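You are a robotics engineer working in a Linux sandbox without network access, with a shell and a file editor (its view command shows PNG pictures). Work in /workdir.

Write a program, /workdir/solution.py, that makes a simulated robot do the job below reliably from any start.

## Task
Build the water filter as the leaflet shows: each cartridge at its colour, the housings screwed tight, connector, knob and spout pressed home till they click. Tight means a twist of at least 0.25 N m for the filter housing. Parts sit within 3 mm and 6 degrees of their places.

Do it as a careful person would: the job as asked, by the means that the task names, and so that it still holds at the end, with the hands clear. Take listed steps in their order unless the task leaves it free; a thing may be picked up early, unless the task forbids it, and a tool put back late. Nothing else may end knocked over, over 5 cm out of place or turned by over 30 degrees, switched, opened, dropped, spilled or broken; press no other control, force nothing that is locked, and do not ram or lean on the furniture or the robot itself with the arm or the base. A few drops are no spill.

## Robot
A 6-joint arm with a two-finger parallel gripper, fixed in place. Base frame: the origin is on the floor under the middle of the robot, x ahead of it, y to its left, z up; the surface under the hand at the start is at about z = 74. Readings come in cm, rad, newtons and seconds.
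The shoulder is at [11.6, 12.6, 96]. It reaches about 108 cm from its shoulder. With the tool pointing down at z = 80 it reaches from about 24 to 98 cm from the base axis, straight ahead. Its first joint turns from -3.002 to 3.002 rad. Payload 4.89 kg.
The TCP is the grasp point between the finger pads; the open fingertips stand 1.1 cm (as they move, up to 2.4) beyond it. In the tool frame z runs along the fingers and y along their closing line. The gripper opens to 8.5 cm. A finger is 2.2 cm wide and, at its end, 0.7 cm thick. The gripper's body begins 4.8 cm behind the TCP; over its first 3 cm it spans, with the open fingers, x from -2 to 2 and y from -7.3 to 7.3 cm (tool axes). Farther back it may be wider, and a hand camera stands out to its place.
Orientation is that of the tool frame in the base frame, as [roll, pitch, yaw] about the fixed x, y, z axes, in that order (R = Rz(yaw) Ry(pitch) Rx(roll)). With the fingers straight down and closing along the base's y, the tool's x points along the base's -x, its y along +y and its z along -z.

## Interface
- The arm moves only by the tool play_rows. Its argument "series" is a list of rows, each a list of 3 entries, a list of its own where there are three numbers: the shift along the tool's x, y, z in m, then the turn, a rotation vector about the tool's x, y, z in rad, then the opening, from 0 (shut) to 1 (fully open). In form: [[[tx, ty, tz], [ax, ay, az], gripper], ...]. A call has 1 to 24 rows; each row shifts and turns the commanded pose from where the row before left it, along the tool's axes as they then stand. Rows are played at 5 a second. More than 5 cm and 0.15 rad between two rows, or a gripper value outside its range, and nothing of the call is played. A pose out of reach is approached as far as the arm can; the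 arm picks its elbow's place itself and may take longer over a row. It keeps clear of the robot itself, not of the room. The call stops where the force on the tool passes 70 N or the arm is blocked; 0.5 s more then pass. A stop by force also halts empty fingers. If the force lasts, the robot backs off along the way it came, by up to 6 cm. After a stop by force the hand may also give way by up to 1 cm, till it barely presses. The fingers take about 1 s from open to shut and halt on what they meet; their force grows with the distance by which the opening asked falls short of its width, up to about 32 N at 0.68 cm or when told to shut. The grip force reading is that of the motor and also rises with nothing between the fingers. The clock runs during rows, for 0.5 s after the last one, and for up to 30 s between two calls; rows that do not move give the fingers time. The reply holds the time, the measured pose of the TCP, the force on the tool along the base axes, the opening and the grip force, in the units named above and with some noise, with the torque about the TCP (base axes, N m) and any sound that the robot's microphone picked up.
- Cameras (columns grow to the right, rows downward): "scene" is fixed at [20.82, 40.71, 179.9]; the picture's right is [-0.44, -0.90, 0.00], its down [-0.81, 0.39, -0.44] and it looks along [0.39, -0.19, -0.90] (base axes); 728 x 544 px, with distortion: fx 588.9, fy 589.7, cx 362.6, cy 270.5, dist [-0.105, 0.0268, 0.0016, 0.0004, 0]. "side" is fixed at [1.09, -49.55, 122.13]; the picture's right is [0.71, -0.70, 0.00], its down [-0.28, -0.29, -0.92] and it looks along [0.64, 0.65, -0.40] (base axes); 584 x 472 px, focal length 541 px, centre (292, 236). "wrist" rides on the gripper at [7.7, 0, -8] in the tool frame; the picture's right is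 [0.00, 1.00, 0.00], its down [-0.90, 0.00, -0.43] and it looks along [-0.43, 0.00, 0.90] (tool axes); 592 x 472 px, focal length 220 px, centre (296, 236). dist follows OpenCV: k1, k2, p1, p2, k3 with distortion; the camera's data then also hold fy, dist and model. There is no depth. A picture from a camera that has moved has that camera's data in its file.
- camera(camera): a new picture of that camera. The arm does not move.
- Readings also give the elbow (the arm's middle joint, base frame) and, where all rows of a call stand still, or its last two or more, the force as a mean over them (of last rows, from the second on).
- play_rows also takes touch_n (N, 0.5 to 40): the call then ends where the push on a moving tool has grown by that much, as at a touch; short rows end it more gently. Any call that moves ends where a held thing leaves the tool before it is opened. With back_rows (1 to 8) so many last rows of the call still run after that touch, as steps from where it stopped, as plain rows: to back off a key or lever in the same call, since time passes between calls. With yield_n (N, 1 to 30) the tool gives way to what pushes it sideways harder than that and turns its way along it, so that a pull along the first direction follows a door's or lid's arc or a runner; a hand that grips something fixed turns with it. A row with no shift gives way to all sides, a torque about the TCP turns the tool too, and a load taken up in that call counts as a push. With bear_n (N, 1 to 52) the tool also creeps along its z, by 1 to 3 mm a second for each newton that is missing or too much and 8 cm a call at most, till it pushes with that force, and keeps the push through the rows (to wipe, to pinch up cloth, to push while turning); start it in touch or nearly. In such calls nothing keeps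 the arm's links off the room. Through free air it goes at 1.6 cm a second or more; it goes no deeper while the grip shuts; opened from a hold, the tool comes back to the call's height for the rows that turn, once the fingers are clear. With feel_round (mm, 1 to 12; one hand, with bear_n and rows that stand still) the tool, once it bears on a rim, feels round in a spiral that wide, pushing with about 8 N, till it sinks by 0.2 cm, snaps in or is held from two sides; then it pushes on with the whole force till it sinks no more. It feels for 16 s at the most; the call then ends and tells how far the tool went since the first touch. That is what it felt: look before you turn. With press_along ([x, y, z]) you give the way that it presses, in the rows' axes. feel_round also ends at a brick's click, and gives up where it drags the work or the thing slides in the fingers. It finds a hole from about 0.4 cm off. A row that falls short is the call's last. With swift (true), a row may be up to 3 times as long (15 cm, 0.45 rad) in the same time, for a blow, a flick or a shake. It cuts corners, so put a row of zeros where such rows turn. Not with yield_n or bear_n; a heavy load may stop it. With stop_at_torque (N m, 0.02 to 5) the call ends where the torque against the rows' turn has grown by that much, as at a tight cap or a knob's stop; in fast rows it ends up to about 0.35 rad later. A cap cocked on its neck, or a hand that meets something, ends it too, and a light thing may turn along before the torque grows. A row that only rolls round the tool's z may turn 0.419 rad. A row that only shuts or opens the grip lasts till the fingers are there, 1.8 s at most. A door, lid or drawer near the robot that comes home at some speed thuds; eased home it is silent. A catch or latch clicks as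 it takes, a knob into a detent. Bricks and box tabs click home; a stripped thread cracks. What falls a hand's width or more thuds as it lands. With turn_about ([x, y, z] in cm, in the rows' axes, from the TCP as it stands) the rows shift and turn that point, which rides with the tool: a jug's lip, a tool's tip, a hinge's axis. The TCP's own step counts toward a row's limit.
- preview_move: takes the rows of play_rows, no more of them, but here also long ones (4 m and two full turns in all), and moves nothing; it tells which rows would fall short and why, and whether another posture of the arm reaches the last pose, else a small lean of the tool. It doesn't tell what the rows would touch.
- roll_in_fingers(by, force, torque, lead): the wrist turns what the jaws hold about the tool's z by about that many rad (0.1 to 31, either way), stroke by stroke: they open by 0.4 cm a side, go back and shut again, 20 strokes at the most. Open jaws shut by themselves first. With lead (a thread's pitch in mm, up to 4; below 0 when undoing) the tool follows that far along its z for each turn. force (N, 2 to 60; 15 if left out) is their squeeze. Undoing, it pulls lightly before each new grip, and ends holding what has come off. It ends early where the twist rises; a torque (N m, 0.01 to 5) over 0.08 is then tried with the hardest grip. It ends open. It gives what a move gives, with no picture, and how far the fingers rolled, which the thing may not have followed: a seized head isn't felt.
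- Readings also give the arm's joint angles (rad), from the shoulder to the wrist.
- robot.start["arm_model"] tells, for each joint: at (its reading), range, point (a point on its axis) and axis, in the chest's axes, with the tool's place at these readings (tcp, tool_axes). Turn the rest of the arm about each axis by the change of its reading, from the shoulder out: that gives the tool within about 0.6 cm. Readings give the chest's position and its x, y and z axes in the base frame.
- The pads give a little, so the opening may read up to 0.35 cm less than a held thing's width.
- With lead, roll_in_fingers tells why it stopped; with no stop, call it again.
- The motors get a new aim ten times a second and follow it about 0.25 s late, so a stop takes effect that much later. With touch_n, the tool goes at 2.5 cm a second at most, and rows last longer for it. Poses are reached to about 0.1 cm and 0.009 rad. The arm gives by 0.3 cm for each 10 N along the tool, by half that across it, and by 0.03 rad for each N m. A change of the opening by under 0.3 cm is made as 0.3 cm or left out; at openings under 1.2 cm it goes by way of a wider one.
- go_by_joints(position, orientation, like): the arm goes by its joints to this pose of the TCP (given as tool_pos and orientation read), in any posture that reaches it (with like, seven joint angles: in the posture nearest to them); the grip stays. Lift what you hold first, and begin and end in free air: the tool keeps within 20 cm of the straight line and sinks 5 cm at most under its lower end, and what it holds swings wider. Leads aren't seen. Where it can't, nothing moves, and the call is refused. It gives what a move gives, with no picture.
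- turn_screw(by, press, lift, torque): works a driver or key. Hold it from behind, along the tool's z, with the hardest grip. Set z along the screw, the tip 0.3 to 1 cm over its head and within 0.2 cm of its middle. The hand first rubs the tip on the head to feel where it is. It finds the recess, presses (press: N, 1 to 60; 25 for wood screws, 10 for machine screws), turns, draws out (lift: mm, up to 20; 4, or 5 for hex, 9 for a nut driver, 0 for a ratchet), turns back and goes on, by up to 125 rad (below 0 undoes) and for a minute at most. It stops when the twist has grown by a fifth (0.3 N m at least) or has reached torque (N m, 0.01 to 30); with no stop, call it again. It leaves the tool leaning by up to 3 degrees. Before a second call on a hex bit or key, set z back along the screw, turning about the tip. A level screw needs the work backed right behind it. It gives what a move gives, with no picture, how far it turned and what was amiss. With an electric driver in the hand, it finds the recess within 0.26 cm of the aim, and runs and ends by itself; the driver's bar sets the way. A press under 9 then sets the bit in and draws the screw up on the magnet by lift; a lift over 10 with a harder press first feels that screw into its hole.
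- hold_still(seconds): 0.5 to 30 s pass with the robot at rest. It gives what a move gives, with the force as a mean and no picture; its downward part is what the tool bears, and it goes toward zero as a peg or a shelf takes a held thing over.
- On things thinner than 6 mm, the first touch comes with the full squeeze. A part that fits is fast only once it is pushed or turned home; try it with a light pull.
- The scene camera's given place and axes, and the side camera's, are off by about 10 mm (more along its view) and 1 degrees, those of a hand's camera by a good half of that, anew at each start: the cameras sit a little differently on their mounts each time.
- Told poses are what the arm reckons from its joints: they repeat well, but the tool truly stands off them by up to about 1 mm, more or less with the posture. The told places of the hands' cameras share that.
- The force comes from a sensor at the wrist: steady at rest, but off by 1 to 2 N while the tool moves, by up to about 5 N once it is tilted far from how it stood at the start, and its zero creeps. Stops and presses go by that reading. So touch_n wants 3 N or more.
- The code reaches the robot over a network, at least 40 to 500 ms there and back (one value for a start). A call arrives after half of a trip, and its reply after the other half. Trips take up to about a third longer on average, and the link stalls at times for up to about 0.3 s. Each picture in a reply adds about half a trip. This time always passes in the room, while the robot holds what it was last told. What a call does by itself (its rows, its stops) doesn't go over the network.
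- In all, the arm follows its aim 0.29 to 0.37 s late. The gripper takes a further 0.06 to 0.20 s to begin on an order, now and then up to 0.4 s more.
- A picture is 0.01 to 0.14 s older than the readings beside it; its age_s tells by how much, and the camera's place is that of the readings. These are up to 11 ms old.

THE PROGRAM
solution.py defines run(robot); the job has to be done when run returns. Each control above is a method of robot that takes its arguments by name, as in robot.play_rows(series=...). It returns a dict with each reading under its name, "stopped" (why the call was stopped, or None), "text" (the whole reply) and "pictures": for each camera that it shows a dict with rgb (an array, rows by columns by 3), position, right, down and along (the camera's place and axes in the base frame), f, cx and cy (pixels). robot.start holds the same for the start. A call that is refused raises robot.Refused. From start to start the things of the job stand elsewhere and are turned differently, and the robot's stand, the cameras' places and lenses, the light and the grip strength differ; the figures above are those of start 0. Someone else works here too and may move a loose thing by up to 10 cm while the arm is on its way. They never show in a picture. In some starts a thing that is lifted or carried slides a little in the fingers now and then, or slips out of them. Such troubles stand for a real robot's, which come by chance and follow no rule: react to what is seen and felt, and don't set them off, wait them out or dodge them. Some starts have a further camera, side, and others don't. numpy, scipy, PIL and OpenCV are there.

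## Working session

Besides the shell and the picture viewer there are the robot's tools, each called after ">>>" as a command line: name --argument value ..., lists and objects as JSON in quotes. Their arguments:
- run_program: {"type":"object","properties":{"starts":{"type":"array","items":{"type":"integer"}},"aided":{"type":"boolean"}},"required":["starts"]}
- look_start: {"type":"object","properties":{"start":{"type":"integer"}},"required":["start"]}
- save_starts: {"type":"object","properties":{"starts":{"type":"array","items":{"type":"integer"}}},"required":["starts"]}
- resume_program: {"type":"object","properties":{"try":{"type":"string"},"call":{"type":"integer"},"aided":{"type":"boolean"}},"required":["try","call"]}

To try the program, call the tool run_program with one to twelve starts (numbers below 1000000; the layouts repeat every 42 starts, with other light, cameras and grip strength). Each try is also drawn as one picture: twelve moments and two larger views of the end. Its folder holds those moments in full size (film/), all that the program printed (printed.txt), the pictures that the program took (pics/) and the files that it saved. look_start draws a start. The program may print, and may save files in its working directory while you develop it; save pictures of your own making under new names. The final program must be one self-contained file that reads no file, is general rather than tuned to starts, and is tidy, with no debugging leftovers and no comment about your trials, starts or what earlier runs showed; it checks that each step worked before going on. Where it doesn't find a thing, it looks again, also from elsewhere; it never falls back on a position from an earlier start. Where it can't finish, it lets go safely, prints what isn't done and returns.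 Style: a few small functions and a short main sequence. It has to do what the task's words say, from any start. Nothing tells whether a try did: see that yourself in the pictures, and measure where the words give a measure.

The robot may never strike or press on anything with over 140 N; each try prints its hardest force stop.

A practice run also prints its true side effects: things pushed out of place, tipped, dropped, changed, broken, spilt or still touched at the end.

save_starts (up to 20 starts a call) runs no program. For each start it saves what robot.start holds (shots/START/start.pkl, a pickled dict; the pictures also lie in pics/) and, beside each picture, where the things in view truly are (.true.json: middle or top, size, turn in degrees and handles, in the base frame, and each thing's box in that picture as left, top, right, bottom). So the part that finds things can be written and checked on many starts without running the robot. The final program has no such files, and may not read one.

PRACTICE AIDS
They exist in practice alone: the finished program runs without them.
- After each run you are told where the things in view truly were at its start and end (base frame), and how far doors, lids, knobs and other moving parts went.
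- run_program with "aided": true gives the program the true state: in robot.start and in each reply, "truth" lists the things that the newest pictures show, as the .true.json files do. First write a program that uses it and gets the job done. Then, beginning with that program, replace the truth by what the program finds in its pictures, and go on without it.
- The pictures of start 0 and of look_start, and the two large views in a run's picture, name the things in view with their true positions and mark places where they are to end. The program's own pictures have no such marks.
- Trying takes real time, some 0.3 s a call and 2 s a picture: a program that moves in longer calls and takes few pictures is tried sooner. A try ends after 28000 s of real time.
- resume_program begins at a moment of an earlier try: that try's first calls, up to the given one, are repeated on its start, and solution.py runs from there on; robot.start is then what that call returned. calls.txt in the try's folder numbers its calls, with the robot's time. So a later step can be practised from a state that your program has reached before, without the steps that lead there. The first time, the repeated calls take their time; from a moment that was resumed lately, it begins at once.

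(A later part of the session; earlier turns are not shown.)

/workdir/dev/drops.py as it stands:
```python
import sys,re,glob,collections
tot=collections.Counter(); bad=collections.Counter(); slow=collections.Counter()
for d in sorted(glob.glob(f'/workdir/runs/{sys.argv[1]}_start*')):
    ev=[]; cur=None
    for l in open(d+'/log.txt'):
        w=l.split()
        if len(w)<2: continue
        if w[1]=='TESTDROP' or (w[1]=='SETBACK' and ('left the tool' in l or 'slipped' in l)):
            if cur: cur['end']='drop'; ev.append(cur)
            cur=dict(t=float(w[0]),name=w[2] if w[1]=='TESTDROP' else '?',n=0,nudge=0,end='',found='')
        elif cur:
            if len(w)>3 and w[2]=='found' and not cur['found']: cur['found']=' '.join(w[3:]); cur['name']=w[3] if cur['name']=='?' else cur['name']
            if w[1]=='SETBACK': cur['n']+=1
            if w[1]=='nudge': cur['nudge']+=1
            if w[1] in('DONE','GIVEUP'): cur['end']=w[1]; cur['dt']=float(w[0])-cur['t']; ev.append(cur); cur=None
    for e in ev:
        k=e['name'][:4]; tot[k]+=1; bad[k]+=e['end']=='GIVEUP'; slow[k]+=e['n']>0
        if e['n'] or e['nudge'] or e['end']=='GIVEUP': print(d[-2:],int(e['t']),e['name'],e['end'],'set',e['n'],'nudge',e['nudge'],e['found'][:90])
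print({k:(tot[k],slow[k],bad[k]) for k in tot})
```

>>> run_program --starts '[79,80,81,82,83,86,87,88,89,90,91,92]' --aided true

```text
start 79: the program ran to its end; ended at 2514 s after 1110 calls; force stops 0; side effects: none; picture: runs/020_start79/film.png
truly, at the start (base frame, cm): filter base middle [68.1, 10.2, 76.6], turned -85.0 degrees; housing seal middle [63.0, 48.5, 75.9], turned -90.0 degrees; sediment cartridge middle [79.0, 41.5, 79.2], turned -90.0 degrees; end cap middle [89.3, 43.6, 74.6], turned 68.0 degrees; housing seal middle [63.0, 41.5, 75.9], turned -90.0 degrees; carbon cartridge middle [77.7, 32.5, 79.2], turned -179.0 degrees; end cap middle [71.0, 41.5, 75.6], turned -90.0 degrees; housing seal middle [63.0, 34.5, 75.9], turned -90.0 degrees; mineral cartridge middle [84.7, 55.9, 78.2], turned -113.0 degrees; end cap middle [75.8, 57.4, 74.6], turned -62.0 degrees; spout collar middle [48.2, -31.1, 74.6], turned 14.0 degrees; filter housing middle [77.0, -17.2, 77.7], turned -11.0 degrees; filter housing middle [79.0, -24.5, 79.9], turned -90.0 degrees; filter housing middle [87.0, -28.7, 77.2], turned 6.0 degrees; hose connector middle [55.5, -18.9, 74.9], turned -20.0 degrees; filter spout middle [66.3, -32.5, 82.9], turned -90.0 degrees
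truly, at the end (base frame, cm): filter base middle [68.1, 10.2, 76.6], turned -85.0 degrees; housing seal middle [68.6, 4.5, 77.0], turned 154.0 degrees; sediment cartridge middle [67.2, 21.4, 81.0], turned -100.0 degrees; end cap middle [67.8, 12.9, 85.0], turned 121.0 degrees; housing seal middle [67.9, 13.0, 77.0], turned -110.0 degrees; carbon cartridge middle [67.9, 12.8, 81.0], turned 171.0 degrees; end cap middle [68.6, 4.5, 85.0], turned -109.0 degrees; housing seal middle [67.1, 21.3, 77.0], turned -104.0 degrees; mineral cartridge middle [68.6, 4.4, 81.0], turned -143.0 degrees; end cap middle [67.2, 21.3, 85.0], turned 3.0 degrees; spout collar middle [70.8, -1.6, 77.4], turned 174.0 degrees; filter housing middle [67.9, 12.9, 82.1], turned 123.0 degrees; filter housing middle [67.1, 21.4, 82.1], turned -68.0 degrees; filter housing middle [68.6, 4.4, 82.1], turned 100.0 degrees; hose connector middle [66.7, 26.7, 78.8], turned 163.0 degrees; filter spout middle [53.6, 0.7, 74.7], turned 90.0 degrees
132  cut short before the test drop
211  the seal slipped out of the fingers
351  the seal did not come between the fingers
373  the seal did not come between the fingers
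696  the cap did not come between the fingers
1901  the spout slipped out of the fingers
1975  a move was cut short (stopped in row 4: the held thing left the tool; 
2152  the spout was not found
2315  the spout was not found
2480  the spout was not found
GIVEUP spout
Stopped because the spout was not found.
The filter is built.
end 2514 cpu 789

start 80: the program ran to its end; ended at 2499 s after 1104 calls; force stops 0; side effects: none; picture: runs/020_start80/film.png
truly, at the start (base frame, cm): filter base middle [61.1, -16.9, 76.6], turned -100.0 degrees; housing seal middle [58.4, 25.3, 75.9], turned -90.0 degrees; sediment cartridge middle [84.9, 22.6, 75.8], turned 99.0 degrees; end cap middle [46.4, 26.9, 74.6], turned -139.0 degrees; housing seal middle [58.3, 18.3, 75.9], turned -90.0 degrees; carbon cartridge middle [73.2, 1.5, 75.8], turned -4.0 degrees; end cap middle [66.3, 18.2, 75.6], turned -90.0 degrees; housing seal middle [58.2, 11.3, 75.9], turned -90.0 degrees; mineral cartridge middle [72.2, 30.8, 78.2], turned 0.0 degrees; end cap middle [92.9, 16.0, 74.6], turned 99.0 degrees; spout collar middle [74.8, -24.0, 74.6], turned 24.0 degrees; filter housing middle [79.6, -42.2, 77.4], turned 0.0 degrees; filter housing middle [74.0, -49.5, 79.9], turned -90.0 degrees; filter housing middle [74.0, -57.3, 79.9], turned -90.0 degrees; hose connector middle [54.4, -40.2, 75.9], turned 27.0 degrees; filter spout middle [61.3, -57.5, 82.9], turned -90.0 degrees
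truly, at the end (base frame, cm): filter base middle [61.1, -17.0, 76.6], turned -100.0 degrees; housing seal middle [60.2, -22.7, 77.0], turned -152.0 degrees; sediment cartridge middle [63.1, -5.9, 81.0], turned -5.0 degrees; end cap middle [63.1, -5.9, 85.0], turned -164.0 degrees; housing seal middle [61.6, -14.3, 77.0], turned -115.0 degrees; carbon cartridge middle [61.6, -14.3, 81.0], turned -158.0 degrees; end cap middle [61.6, -14.2, 85.0], turned -83.0 degrees; housing seal middle [63.0, -6.0, 77.0], turned -115.0 degrees; mineral cartridge middle [60.2, -22.7, 81.0], turned -55.0 degrees; end cap middle [60.2, -22.7, 85.0], turned 89.0 degrees; spout collar middle [60.7, -29.0, 77.4], turned 95.0 degrees; filter housing middle [60.1, -22.7, 82.1], turned -159.0 degrees; filter housing middle [63.0, -5.9, 82.1], turned -86.0 degrees; filter housing middle [61.6, -14.3, 82.1], turned 15.0 degrees; hose connector middle [64.0, -0.6, 78.8], turned 15.0 degrees; filter spout middle [55.5, -22.2, 77.6], turned -11.0 degrees
2007  the spout could not be taken the right way up
2225  the spout did not come between the fingers
2281  the spout did not come between the fingers
2323  the spout slipped out of the fingers
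2494  the spout stands loose in its socket
GIVEUP spout
Stopped because the spout stands loose in its socket.
The filter is built.
end 2498 cpu 641

start 81: the program ran to its end; ended at 1687 s after 965 calls; force stops 0; side effects: none; picture: runs/020_start81/film.png
truly, at the start (base frame, cm): filter base middle [64.5, 30.6, 76.6], turned -89.0 degrees; housing seal middle [58.0, 68.5, 75.9], turned -90.0 degrees; sediment cartridge middle [81.3, 60.2, 78.2], turned 55.0 degrees; end cap middle [53.9, 45.0, 74.6], turned 27.0 degrees; housing seal middle [58.0, 61.5, 75.9], turned -90.0 degrees; carbon cartridge middle [74.1, 43.5, 78.2], turned 1.0 degrees; end cap middle [66.0, 61.5, 75.6], turned -90.0 degrees; housing seal middle [58.0, 54.5, 75.9], turned -90.0 degrees; mineral cartridge middle [72.3, 64.5, 79.2], turned -45.0 degrees; end cap middle [50.2, 60.9, 74.6], turned -158.0 degrees; spout collar middle [54.1, -5.0, 75.6], turned -29.0 degrees; filter housing middle [71.9, 3.6, 77.7], turned -15.0 degrees; filter housing middle [74.0, -4.5, 79.9], turned -90.0 degrees; filter housing middle [81.3, -12.4, 76.7], turned -102.0 degrees; hose connector middle [58.4, 6.4, 75.9], turned -168.0 degrees; filter spout middle [61.3, -12.5, 82.9], turned -90.0 degrees
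truly, at the end (base frame, cm): filter base middle [64.5, 30.6, 76.6], turned -89.0 degrees; housing seal middle [64.5, 24.9, 77.0], turned -121.0 degrees; sediment cartridge middle [64.4, 41.8, 81.0], turned 69.0 degrees; end cap middle [64.4, 41.8, 85.0], turned 13.0 degrees; housing seal middle [64.4, 33.3, 77.0], turned -124.0 degrees; carbon cartridge middle [64.5, 33.3, 81.0], turned -14.0 degrees; end cap middle [64.6, 24.9, 85.0], turned -86.0 degrees; housing seal middle [64.3, 41.8, 77.0], turned -98.0 degrees; mineral cartridge middle [64.6, 24.8, 81.0], turned -59.0 degrees; end cap middle [64.5, 33.3, 85.0], turned -161.0 degrees; spout collar middle [66.2, 18.6, 77.4], turned 138.0 degrees; filter housing middle [64.5, 33.3, 82.1], turned 99.0 degrees; filter housing middle [64.4, 41.8, 82.1], turned -41.0 degrees; filter housing middle [64.5, 24.8, 82.1], turned -165.0 degrees; hose connector middle [64.3, 47.2, 78.8], turned 115.0 degrees; filter spout middle [63.4, 18.7, 84.8], turned -90.0 degrees
328  the seal slipped out of the fingers
The filter is built.
end 1686 cpu 253

start 82: the program ran to its end; ended at 2196 s after 958 calls; force stops 0; side effects: none; picture: runs/020_start82/film.png
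truly, at the start (base frame, cm): filter base middle [61.9, -4.5, 76.6], turned -92.0 degrees; housing seal middle [60.2, 33.6, 75.9], turned -89.0 degrees; sediment cartridge middle [85.7, 26.4, 75.8], turned -86.0 degrees; end cap middle [57.0, 45.7, 74.6], turned -164.0 degrees; housing seal middle [60.4, 26.6, 75.9], turned -89.0 degrees; carbon cartridge middle [82.6, 20.1, 78.2], turned 90.0 degrees; end cap middle [68.4, 26.8, 75.6], turned -89.0 degrees; housing seal middle [60.6, 19.6, 75.9], turned -89.0 degrees; mineral cartridge middle [74.2, 42.3, 78.2], turned 136.0 degrees; end cap middle [46.7, 5.2, 74.6], turned -110.0 degrees; spout collar middle [85.5, -47.0, 74.6], turned -78.0 degrees; filter housing middle [71.1, -29.6, 77.7], turned 90.0 degrees; filter housing middle [83.6, -38.5, 76.7], turned 179.0 degrees; filter housing middle [71.9, -42.8, 77.7], turned 149.0 degrees; hose connector middle [56.3, -29.1, 75.9], turned -123.0 degrees; filter spout middle [61.3, -47.5, 82.9], turned -90.0 degrees
truly, at the end (base frame, cm): filter base middle [61.9, -4.4, 76.6], turned -92.0 degrees; housing seal middle [61.5, -11.0, 78.2], turned -141.0 degrees; sediment cartridge middle [62.3, 6.8, 81.0], turned -34.0 degrees; end cap middle [57.0, 45.7, 74.6], turned -164.0 degrees; housing seal middle [62.0, -1.8, 77.0], turned -164.0 degrees; carbon cartridge middle [62.0, -1.8, 81.0], turned 20.0 degrees; end cap middle [62.0, -1.8, 85.0], turned -120.0 degrees; housing seal middle [62.3, 6.8, 77.0], turned -89.0 degrees; mineral cartridge middle [74.2, 42.3, 78.2], turned 136.0 degrees; end cap middle [62.3, 6.8, 85.0], turned -112.0 degrees; spout collar middle [85.5, -47.0, 74.6], turned -78.0 degrees; filter housing middle [62.3, 6.8, 82.1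], turned 165.0 degrees; filter housing middle [83.6, -38.5, 76.7], turned 179.0 degrees; filter housing middle [62.0, -1.7, 82.1], turned -46.0 degrees; hose connector middle [62.5, 12.2, 78.8], turned -130.0 degrees; filter spout middle [60.3, -16.7, 84.8], turned -86.0 degrees
343  a move was cut short (stopped in row 6: the held thing left the tool; 
427  the seal lies where it can't be gripped
440  the seal lies where it can't be gripped
481  the seal lies where it can't be gripped
514  the seal was not found
GIVEUP seal
614  a move was cut short (stopped in row 15: the held thing left the tool;
1478  the connector is stuck
1502  the connector was not found
1704  the collar was not found
1793  the collar is no longer there
1818  the collar did not come between the fingers
1840  the collar was not found
1945  the collar did not come between the fingers
GIVEUP collar
The filter is built.
end 2196 cpu 612

start 83: the program ran to its end; ended at 2210 s after 1013 calls; force stops 0; side effects: none; picture: runs/020_start83/film.png
truly, at the start (base frame, cm): filter base middle [69.0, 19.0, 76.6], turned -90.0 degrees; housing seal middle [63.0, 58.5, 75.9], turned -90.0 degrees; sediment cartridge middle [79.5, 48.1, 79.2], turned -43.0 degrees; end cap middle [53.7, 65.2, 74.6], turned 10.0 degrees; housing seal middle [63.0, 51.5, 75.9], turned -90.0 degrees; carbon cartridge middle [88.3, 46.2, 78.2], turned -45.0 degrees; end cap middle [71.0, 51.5, 75.6], turned -90.0 degrees; housing seal middle [63.0, 44.5, 75.9], turned -90.0 degrees; mineral cartridge middle [82.8, 65.1, 78.2], turned -47.0 degrees; end cap middle [78.0, 27.0, 74.6], turned 87.0 degrees; spout collar middle [77.7, 4.9, 74.6], turned -7.0 degrees; filter housing middle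 [79.0, -6.7, 79.9], turned -90.0 degrees; filter housing middle [76.2, -14.7, 77.7], turned 101.0 degrees; filter housing middle [79.0, -22.3, 79.9], turned -90.0 degrees; hose connector middle [55.0, -9.0, 74.9], turned -15.0 degrees; filter spout middle [66.3, -22.5, 82.9], turned -90.0 degrees
truly, at the end (base frame, cm): filter base middle [69.0, 19.0, 76.6], turned -90.0 degrees; housing seal middle [68.9, 13.3, 77.0], turned -118.0 degrees; sediment cartridge middle [69.0, 30.2, 81.0], turned -58.0 degrees; end cap middle [69.0, 21.6, 85.0], turned -20.0 degrees; housing seal middle [69.0, 21.8, 77.0], turned -158.0 degrees; carbon cartridge middle [69.0, 21.7, 81.0], turned -133.0 degrees; end cap middle [69.0, 13.2, 85.0], turned -105.0 degrees; housing seal middle [69.0, 30.1, 77.0], turned -105.0 degrees; mineral cartridge middle [69.0, 13.2, 81.0], turned -82.0 degrees; end cap middle [69.0, 30.2, 85.0], turned 12.0 degrees; spout collar middle [80.1, 6.2, 74.6], turned 153.0 degrees; filter housing middle [69.0, 30.2, 82.1], turned -67.0 degrees; filter housing middle [69.0, 21.7, 82.1], turned 159.0 degrees; filter housing middle [69.0, 13.2, 82.1], turned -147.0 degrees; hose connector middle [69.0, 35.6, 78.8], turned 83.0 degrees; filter spout middle [61.8, -0.3, 75.5], turned -101.0 degrees
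172  the seal has turned in the fingers
1018  the housing has something in the way of the fingers
1037  the housing has something in the way of the fingers
1571  the collar could not be taken the right way up
1626  the collar did not come between the fingers
1850  the collar could not be taken the right way up
1870  the collar did not come between the fingers
1897  the collar did not come between the fingers
GIVEUP collar
2109  the spout did not come between the fingers
2133  the spout did not come between the fingers
2157  the spout did not come between the fingers
2181  the spout did not come between the fingers
2205  the spout did not come between the fingers
GIVEUP spout
Stopped because the spout did not come between the fingers.
The filter is built.
end 2210 cpu 481

start 86: the program ran to its end; ended at 2120 s after 1114 calls; force stops 0; side effects: none; picture: runs/020_start86/film.png
truly, at the start (base frame, cm): filter base middle [59.6, 13.3, 76.6], turned -91.0 degrees; housing seal middle [53.0, 53.5, 75.9], turned -90.0 degrees; sediment cartridge middle [77.1, 42.7, 78.2], turned -161.0 degrees; end cap middle [65.9, 65.3, 74.6], turned 77.0 degrees; housing seal middle [53.0, 46.5, 75.9], turned -90.0 degrees; carbon cartridge middle [68.9, 29.9, 75.9], turned 179.0 degrees; end cap middle [61.0, 46.5, 75.6], turned -90.0 degrees; housing seal middle [53.0, 39.5, 75.9], turned -90.0 degrees; mineral cartridge middle [66.7, 45.8, 79.2], turned -89.0 degrees; end cap middle [34.2, 36.1, 74.6], turned 138.0 degrees; spout collar middle [48.0, -13.8, 75.2], turned -14.0 degrees; filter housing middle [67.1, -10.8, 77.7], turned -13.0 degrees; filter housing middle [69.0, -19.5, 79.9], turned -90.0 degrees; filter housing middle [69.0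, -27.3, 79.9], turned -90.0 degrees; hose connector middle [43.1, -6.8, 74.9], turned 178.0 degrees; filter spout middle [56.3, -27.5, 82.9], turned -90.0 degrees
truly, at the end (base frame, cm): filter base middle [59.5, 13.3, 76.6], turned -91.0 degrees; housing seal middle [59.4, 7.4, 77.0], turned -136.0 degrees; sediment cartridge middle [59.8, 24.5, 81.0], turned -148.0 degrees; end cap middle [59.4, 7.5, 85.0], turned 28.0 degrees; housing seal middle [59.6, 16.0, 77.0], turned 171.0 degrees; carbon cartridge middle [59.6, 16.0, 81.0], turned 135.0 degrees; end cap middle [59.6, 16.0, 85.0], turned -31.0 degrees; housing seal middle [59.8, 24.6, 77.0], turned -102.0 degrees; mineral cartridge middle [59.4, 7.5, 81.0], turned -120.0 degrees; end cap middle [59.8, 24.5, 85.0], turned 105.0 degrees; spout collar middle [60.9, 1.3, 77.4], turned -160.0 degrees; filter housing middle [59.4, 7.5, 82.1], turned 106.0 degrees; filter housing middle [59.8, 24.5, 82.1], turned -52.0 degrees; filter housing middle [59.6, 16.0, 82.1], turned -69.0 degrees; hose connector middle [59.9, 29.9, 78.8], turned 169.0 degrees; filter spout middle [58.1, 1.3, 84.8], turned -91.0 degrees
167  the seal slipped out of the fingers
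775  a move was cut short (stopped in row 9: the held thing left the tool; 
1952  a move was cut short (stopped in row 9: the held thing left the tool; 
2070  the spout stands loose in its socket
The filter is built.
end 2119 cpu 416

start 87: the program ran to its end; ended at 2147 s after 1046 calls; force stops 0; side effects: none; picture: runs/020_start87/film.png
truly, at the start (base frame, cm): filter base middle [57.3, 19.5, 76.6], turned -81.0 degrees; housing seal middle [53.7, 60.0, 75.9], turned -91.0 degrees; sediment cartridge middle [68.8, 54.8, 79.2], turned 82.0 degrees; end cap middle [61.5, 46.6, 75.6], turned 24.0 degrees; housing seal middle [53.6, 53.0, 75.9], turned -91.0 degrees; carbon cartridge middle [69.4, 45.7, 79.2], turned -91.0 degrees; end cap middle [61.6, 52.9, 75.6], turned -91.0 degrees; housing seal middle [53.4, 46.0, 75.9], turned -91.0 degrees; mineral cartridge middle [71.8, 70.7, 75.8], turned 180.0 degrees; end cap middle [39.6, 51.5, 74.6], turned 157.0 degrees; spout collar middle [48.3, -17.6, 75.3], turned 159.0 degrees; filter housing middle [69.0, -6.7, 79.9], turned -90.0 degrees; filter housing middle [69.0, -14.5, 79.9], turned -90.0 degrees; filter housing middle [69.0, -22.3, 79.9], turned -90.0 degrees; hose connector middle [46.6, -11.3, 74.9], turned -79.0 degrees; filter spout middle [56.3, -22.5, 82.9], turned -90.0 degrees
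truly, at the end (base frame, cm): filter base middle [57.2, 19.4, 76.6], turned -81.0 degrees; housing seal middle [58.2, 13.7, 77.0], turned -139.0 degrees; sediment cartridge middle [55.5, 30.5, 81.0], turned 19.0 degrees; end cap middle [58.2, 13.7, 85.0], turned -37.0 degrees; housing seal middle [56.8, 22.2, 77.0], turned -110.0 degrees; carbon cartridge middle [56.8, 22.1, 81.0], turned -112.0 degrees; end cap middle [56.8, 22.1, 85.0], turned -127.0 degrees; housing seal middle [55.5, 30.5, 77.0], turned -109.0 degrees; mineral cartridge middle [58.2, 13.7, 81.0], turned 66.0 degrees; end cap middle [55.5, 30.5, 85.0], turned 121.0 degrees; spout collar middle [60.8, 7.9, 77.4], turned 85.0 degrees; filter housing middle [56.8, 22.1, 82.1], turned -78.0 degrees; filter housing middle [55.4, 30.5, 82.1], turned -43.0 degrees; filter housing middle [58.2, 13.7, 82.1], turned -57.0 degrees; hose connector middle [54.6, 35.8, 78.8], turned 119.0 degrees; filter spout middle [58.0, 7.4, 84.8], turned -80.0 degrees
319  the seal lies where it can't be gripped
333  the seal lies where it can't be gripped
361  the seal slipped out of the fingers
495  the seal was not found
The filter is built.
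end 2147 cpu 621

start 88: the program ran to its end; ended at 2264 s after 1194 calls; force stops 0; side effects: none; picture: runs/020_start88/film.png
truly, at the start (base frame, cm): filter base middle [61.6, 29.7, 76.6], turned -101.0 degrees; housing seal middle [53.0, 68.5, 75.9], turned -90.0 degrees; sediment cartridge middle [79.7, 62.5, 75.9], turned -93.0 degrees; end cap middle [67.5, 70.1, 75.6], turned 37.0 degrees; housing seal middle [53.0, 61.5, 75.9], turned -90.0 degrees; carbon cartridge middle [67.2, 60.6, 79.2], turned 98.0 degrees; end cap middle [61.0, 61.5, 75.6], turned -90.0 degrees; housing seal middle [53.0, 54.5, 75.9], turned -90.0 degrees; mineral cartridge middle [64.5, 77.3, 78.2], turned 114.0 degrees; end cap middle [44.0, 73.6, 74.6], turned -161.0 degrees; spout collar middle [38.2, -10.8, 74.6], turned 76.0 degrees; filter housing middle [69.0, 3.3, 79.9], turned -90.0 degrees; filter housing middle [69.0, -4.5, 79.9], turned -90.0 degrees; filter housing middle [69.0, -12.3, 79.9], turned -90.0 degrees; hose connector middle [47.5, 2.1, 74.9], turned -170.0 degrees; filter spout middle [56.3, -12.5, 82.9], turned -90.0 degrees
truly, at the end (base frame, cm): filter base middle [61.5, 29.7, 76.6], turned -101.0 degrees; housing seal middle [60.4, 24.1, 77.0], turned -131.0 degrees; sediment cartridge middle [63.7, 40.8, 81.0], turned -160.0 degrees; end cap middle [60.4, 24.0, 85.0], turned 11.0 degrees; housing seal middle [62.0, 32.4, 77.0], turned -116.0 degrees; carbon cartridge middle [62.0, 32.4, 81.0], turned 86.0 degrees; end cap middle [63.7, 40.8, 85.0], turned 4.0 degrees; housing seal middle [63.7, 40.6, 77.0], turned -53.0 degrees; mineral cartridge middle [60.4, 24.0, 81.0], turned -57.0 degrees; end cap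 middle [62.0, 32.4, 85.0], turned -168.0 degrees; spout collar middle [60.8, 17.6, 77.4], turned -133.0 degrees; filter housing middle [63.7, 40.7, 82.1], turned -62.0 degrees; filter housing middle [62.0, 32.4, 82.1], turned -62.0 degrees; filter housing middle [60.4, 24.0, 82.1], turned -33.0 degrees; hose connector middle [64.7, 46.0, 78.8], turned 83.0 degrees; filter spout middle [60.3, 11.1, 76.0], turned 120.0 degrees
353  the seal is stuck
369  the seal has something in the way of the fingers
388  the seal has something in the way of the fingers
407  the seal was not found
1756  the spout did not come between the fingers
1775  the spout did not come between the fingers
1863  the spout did not come between the fingers
2010  the spout stands loose in its socket
2261  the spout stands loose in its socket
GIVEUP spout
Stopped because the spout stands loose in its socket.
The filter is built.
end 2263 cpu 467

start 89: the program ran to its end; ended at 2979 s after 1264 calls; force stops 0; side effects: none; picture: runs/020_start89/film.png
truly, at the start (base frame, cm): filter base middle [59.3, 25.6, 76.6], turned -94.0 degrees; housing seal middle [53.0, 63.5, 75.9], turned -90.0 degrees; sediment cartridge middle [72.2, 56.0, 79.2], turned -90.0 degrees; end cap middle [42.4, 48.8, 74.6], turned -147.0 degrees; housing seal middle [53.0, 56.5, 75.9], turned -90.0 degrees; carbon cartridge middle [66.0, 50.0, 79.2], turned 149.0 degrees; end cap middle [61.0, 56.5, 75.6], turned -90.0 degrees; housing seal middle [53.0, 49.5, 75.9], turned -90.0 degrees; mineral cartridge middle [71.1, 69.6, 78.2], turned -164.0 degrees; end cap middle [48.5, 23.8, 74.6], turned 132.0 degrees; spout collar middle [80.9, -7.1, 74.6], turned 77.0 degrees; filter housing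 middle [69.0, -1.7, 79.9], turned -90.0 degrees; filter housing middle [68.0, -8.4, 77.7], turned 150.0 degrees; filter housing middle [69.0, -17.3, 79.9], turned -90.0 degrees; hose connector middle [47.1, -3.7, 74.9], turned 136.0 degrees; filter spout middle [56.3, -17.5, 82.9], turned -90.0 degrees
truly, at the end (base frame, cm): filter base middle [59.3, 25.6, 76.6], turned -93.0 degrees; housing seal middle [59.0, 19.8, 77.0], turned -138.0 degrees; sediment cartridge middle [60.0, 36.7, 81.0], turned -78.0 degrees; end cap middle [59.4, 28.2, 85.0], turned 160.0 degrees; housing seal middle [59.5, 28.2, 77.0], turned -124.0 degrees; carbon cartridge middle [59.4, 28.2, 81.0], turned 131.0 degrees; end cap middle [58.9, 19.8, 85.0], turned -86.0 degrees; housing seal middle [60.0, 36.7, 77.0], turned -94.0 degrees; mineral cartridge middle [58.9, 19.7, 81.0], turned 160.0 degrees; end cap middle [60.0, 36.7, 85.0], turned 113.0 degrees; spout collar middle [60.2, 13.4, 77.4], turned 103.0 degrees; filter housing middle [60.0, 36.7, 82.1], turned -64.0 degrees; filter housing middle [59.5, 28.2, 82.1], turned 6.0 degrees; filter housing middle [61.1, -20.3, 80.2], turned -67.0 degrees; hose connector middle [60.3, 42.1, 78.8], turned 140.0 degrees; filter spout middle [54.4, 18.4, 78.0], turned -5.0 degrees
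1052  the housing was not found
1155  the housing was not found
1331  the housing was not found
1501  the housing was not found
1665  the housing was not found
GIVEUP housing
2412  the spout stands loose in its socket
2430  the spout was not found
2596  the spout was not found
2773  the spout was not found
2945  the spout was not found
GIVEUP spout
Stopped because the spout was not found.
The filter is built.
end 2978 cpu 2145

start 90: the program ran to its end; ended at 2098 s after 783 calls; force stops 0; side effects: none; picture: runs/020_start90/film.png
truly, at the start (base frame, cm): filter base middle [56.9, 10.2, 76.6], turned -96.0 degrees; housing seal middle [52.7, 49.5, 75.9], turned -90.0 degrees; sediment cartridge middle [74.8, 46.3, 78.2], turned 79.0 degrees; end cap middle [57.6, 61.7, 74.6], turned 58.0 degrees; housing seal middle [52.8, 42.5, 75.9], turned -90.0 degrees; carbon cartridge middle [66.3, 35.8, 79.2], turned 37.0 degrees; end cap middle [60.8, 42.6, 75.6], turned -90.0 degrees; housing seal middle [52.8, 35.5, 75.9], turned -90.0 degrees; mineral cartridge middle [62.6, 50.8, 79.2], turned 162.0 degrees; end cap middle [76.1, 36.4, 74.6], turned 91.0 degrees; spout collar middle [48.1, -31.5, 75.3], turned 9.0 degrees; filter housing middle [67.0, -15.4, 77.7], turned 90.0 degrees; filter housing middle [68.7, -28.8, 77.7], turned 65.0 degrees; filter housing middle [78.7, -31.9, 76.7], turned -107.0 degrees; hose connector middle [44.1, -24.2, 74.9], turned 37.0 degrees; filter spout middle [56.3, -32.5, 82.9], turned -90.0 degrees
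truly, at the end (base frame, cm): filter base middle [56.8, 10.2, 76.6], turned -96.0 degrees; housing seal middle [57.2, 12.8, 77.0], turned -119.0 degrees; sediment cartridge middle [57.9, 21.3, 81.0], turned 59.0 degrees; end cap middle [57.1, 12.9, 85.0], turned -75.0 degrees; housing seal middle [57.9, 21.3, 77.4], turned -113.0 degrees; carbon cartridge middle [57.1, 12.9, 81.0], turned 17.0 degrees; end cap middle [37.2, 24.3, 76.2], turned 45.0 degrees; housing seal middle [57.9, 21.2, 77.0], turned -96.0 degrees; mineral cartridge middle [62.6, 50.8, 79.2], turned 162.0 degrees; end cap middle [57.9, 21.3, 85.0], turned 56.0 degrees; spout collar middle [48.1, -31.5, 75.3], turned 9.0 degrees; filter housing middle [57.9, 21.3, 83.0], turned 178.0 degrees; filter housing middle [44.7, 19.4, 78.9], turned -86.0 degrees; filter housing middle [78.7, -31.9, 76.7], turned -107.0 degrees; hose connector middle [44.1, -24.2, 74.9], turned 37.0 degrees; filter spout middle [56.3, -32.5, 82.9], turned -90.0 degrees
202  the seal did not come between the fingers
244  the seal lies where it can't be gripped
566  the seal was not found
746  the seal was not found
933  the seal was not found
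1102  the seal was not found
1284  the seal was not found
GIVEUP seal
1836  the housing did not take its thread
1963  a move was cut short (the arm fell short)
2004  a move was cut short (the arm fell short)
2043  a move was cut short (the arm fell short)
2084  a move was cut short (the arm fell short)
GIVEUP housing
Stopped because a move was cut short (the arm fell short).
Not done: housing, knob, connector, collar, spout.
end 2098 cpu 898

start 91: the program ran to its end; ended at 2382 s after 1035 calls; force stops 0; side effects: none; picture: runs/020_start91/film.png
truly, at the start (base frame, cm): filter base middle [59.3, 20.3, 76.6], turned -95.0 degrees; housing seal middle [53.0, 58.5, 75.9], turned -90.0 degrees; sediment cartridge middle [71.5, 51.6, 79.2], turned 156.0 degrees; end cap middle [62.4, 62.7, 75.4], turned -134.0 degrees; housing seal middle [53.0, 51.5, 75.9], turned -90.0 degrees; carbon cartridge middle [71.8, 45.2, 79.2], turned -59.0 degrees; end cap middle [61.0, 51.5, 75.6], turned -90.0 degrees; housing seal middle [53.0, 44.5, 75.9], turned -90.0 degrees; mineral cartridge middle [75.8, 64.7, 78.2], turned -141.0 degrees; end cap middle [46.8, 29.6, 74.6], turned -17.0 degrees; spout collar middle [49.4, -17.6, 75.6], turned -25.0 degrees; filter housing middle [69.0, -6.7, 79.9], turned -90.0 degrees; filter housing middle [69.0, -14.5, 79.9], turned -90.0 degrees; filter housing middle [77.2, -17.1, 76.7], turned 81.0 degrees; hose connector middle [50.8, -4.4, 75.9], turned -179.0 degrees; filter spout middle [56.3, -22.5, 82.9], turned -90.0 degrees
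truly, at the end (base frame, cm): 
681  the cap did not go home
1714  the spout was not found
1871  the spout was not found
2031  the spout was not found
2190  the spout was not found
2348  the spout was not found
GIVEUP spout
Stopped because the spout was not found.
The filter is built.
end 2382 cpu 876

start 92: the program ran to its end; ended at 1980 s after 925 calls; force stops 0; side effects: none; picture: runs/020_start92/film.png
truly, at the start (base frame, cm): filter base middle [64.8, 20.4, 76.6], turned -93.0 degrees; housing seal middle [58.0, 58.5, 75.9], turned -90.0 degrees; sediment cartridge middle [73.3, 52.1, 79.2], turned 77.0 degrees; end cap middle [74.5, 58.4, 75.6], turned -173.0 degrees; housing seal middle [58.0, 51.5, 75.9], turned -90.0 degrees; carbon cartridge middle [77.2, 45.7, 79.2], turned -78.0 degrees; end cap middle [66.0, 51.5, 75.6], turned -90.0 degrees; housing seal middle [58.0, 44.5, 75.9], turned -90.0 degrees; mineral cartridge middle [65.1, 65.3, 78.2], turned 47.0 degrees; end cap middle [66.9, 72.6, 74.6], turned 51.0 degrees; spout collar middle [47.8, 11.3, 74.6], turned -46.0 degrees; filter housing middle [74.0, -6.7, 79.9], turned -90.0 degrees; filter housing middle [74.0, -14.5, 79.9], turned -90.0 degrees; filter housing middle [82.6, -17.7, 76.7], turned 68.0 degrees; hose connector middle [49.6, -11.6, 74.9], turned -78.0 degrees; filter spout middle [61.3, -22.5, 82.9], turned -90.0 degrees
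truly, at the end (base frame, cm): filter base middle [64.7, 20.4, 76.6], turned -93.0 degrees; housing seal middle [64.5, 14.6, 77.0], turned -143.0 degrees; sediment cartridge middle [65.4, 31.5, 81.0], turned -26.0 degrees; end cap middle [64.9, 23.0, 85.0], turned -101.0 degrees; housing seal middle [64.9, 23.0, 77.0], turned -105.0 degrees; carbon cartridge middle [64.9, 23.0, 81.0], turned -62.0 degrees; end cap middle [65.4, 31.5, 85.0], turned 26.0 degrees; housing seal middle [65.4, 31.5, 77.0], turned -106.0 degrees; mineral cartridge middle [64.5, 14.6, 81.0], turned -162.0 degrees; end cap middle [64.4, 14.6, 85.0], turned 167.0 degrees; spout collar middle [65.7, 8.3, 77.4], turned 72.0 degrees; filter housing middle [65.4, 31.5, 82.1], turned -57.0 degrees; filter housing middle [64.9, 23.1, 82.1], turned -55.0 degrees; filter housing middle [64.4, 14.6, 82.1], turned 160.0 degrees; hose connector middle [65.7, 36.9, 78.8], turned -50.0 degrees; filter spout middle [62.9, 8.4, 84.8], turned -92.0 degrees
302  the seal did not come between the fingers
328  the seal did not come between the fingers
715  cut short before the test drop
1929  the spout stands loose in its socket
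The filter is built.
end 1979 cpu 326
```

```bash
cd /workdir; ls; wc -l dev/src/*.py; cat lg.sh; cd dev; timeout 100 python3 drops.py 020 | tail -50 | cut -c1-200
```

```text
dev
last.sh
lg.sh
pics
runs
sheet.py
shots
solution.py
start0
tab.py
tab2.py
util.py
vs.py
   93 dev/src/10_geometry.py
  147 dev/src/20_arm.py
  150 dev/src/30_vision.py
  240 dev/src/35_shapes.py
   59 dev/src/40_find.py
  315 dev/src/45_world.py
  237 dev/src/50_plan.py
  266 dev/src/60_look.py
  397 dev/src/70_work.py
 1904 total
#!/bin/bash
# lg.sh run start from to : compact log between sim times
awk -v a=$3 -v b=$4 '$1+0>=a && $1+0<=b' runs/$1_start$2/log.txt | grep -v -E "^[0-9.]+ base 0.[5-9]|^$" | sed 's/stopped in row [0-9]*: the force.*/STOP/; s/the tool went since the first touch/went/; s/stopped in row [0-9]*: it sank.*/SANK/; s/stopped in row [0-9]*: the torque.*/TORQ/' | cut -c1-${5:-150}
79 261 seal DONE set 2 nudge 2 seal 0.91 [4.20 0.24 4.11] err[0.01 0.05 -0.05] t24/24
79 1975 ? GIVEUP set 3 nudge 0 
80 1655 spout drop set 3 nudge 11 spout 0.66 [27.34 -1.14 1.63] err[0.12 -0.02 0.03] t78/78
80 2397 spout GIVEUP set 1 nudge 0 spout 0.72 [17.30 -19.14 1.01] err[-0.10 -0.12 0.09] t91/91
82 343 seal GIVEUP set 4 nudge 4 seal 0.88 [7.31 -0.62 4.24] err[-0.03 0.10 0.12] t25/25
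82 1358 connector DONE set 2 nudge 0 connector 0.77 [1.72 -10.44 0.90] err[0.06 0.08 0.09] t89/90
83 130 seal DONE set 1 nudge 0 seal 0.89 [-1.49 -11.91 0.38] err[0.02 -0.05 0.05] t3/0
83 1303 collar GIVEUP set 5 nudge 18 collar 0.64 [-1.50 12.80 2.18] err[-14.24 1.78 1.61] t67/180
83 1926 spout GIVEUP set 5 nudge 0 collar 0.54 [12.70 11.12 1.20] err[-0.12 0.02 0.53] t160/180
86 1952 spout DONE set 1 nudge 0 spout 0.66 [12.39 -8.51 0.94] err[0.04 -0.05 0.06] t91/91
87 242 seal drop set 2 nudge 2 seal 0.86 [5.07 0.92 4.18] err[0.01 0.01 -0.02] t25/25
87 361 housing DONE set 1 nudge 0 housing 0.64 [27.67 7.36 5.87] err[-0.03 0.02 0.02] t1/0
88 264 seal DONE set 4 nudge 0 seal 0.94 [4.20 -0.61 4.24] err[0.05 -0.02 -0.00] t24/24
88 1692 spout drop set 2 nudge 0 spout 0.60 [33.09 3.21 3.73] err[-0.20 -0.11 0.60] t100/92
88 1800 spout GIVEUP set 3 nudge 0 spout 0.66 [23.90 -0.57 2.17] err[0.05 0.10 0.01] t97/96
89 2221 spout GIVEUP set 5 nudge 0 spout 0.58 [25.35 3.47 2.50] err[0.14 0.15 0.12] t97/96
90 102 seal DONE set 2 nudge 2 seal 0.83 [-10.38 1.45 4.12] err[-0.04 -0.02 -0.03] t25/24
91 1533 spout GIVEUP set 5 nudge 0 
92 185 seal DONE set 2 nudge 1 seal 0.89 [7.24 -0.04 4.33] err[0.01 0.00 0.04] t25/25
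92 1826 spout DONE set 1 nudge 0 spout 0.65 [35.75 -2.49 2.23] err[0.09 0.08 0.12] t93/92
{'seal': (25, 7, 1), 'mine': (7, 0, 0), 'cap': (18, 0, 0), 'hous': (15, 1, 0), 'knob': (7, 0, 0), 'coll': (10, 1, 1), 'spou': (18, 9, 5), '?': (1, 1, 1), 'sedi': (8, 0, 0), 'conn': (9, 1, 0), 'carb': 
```

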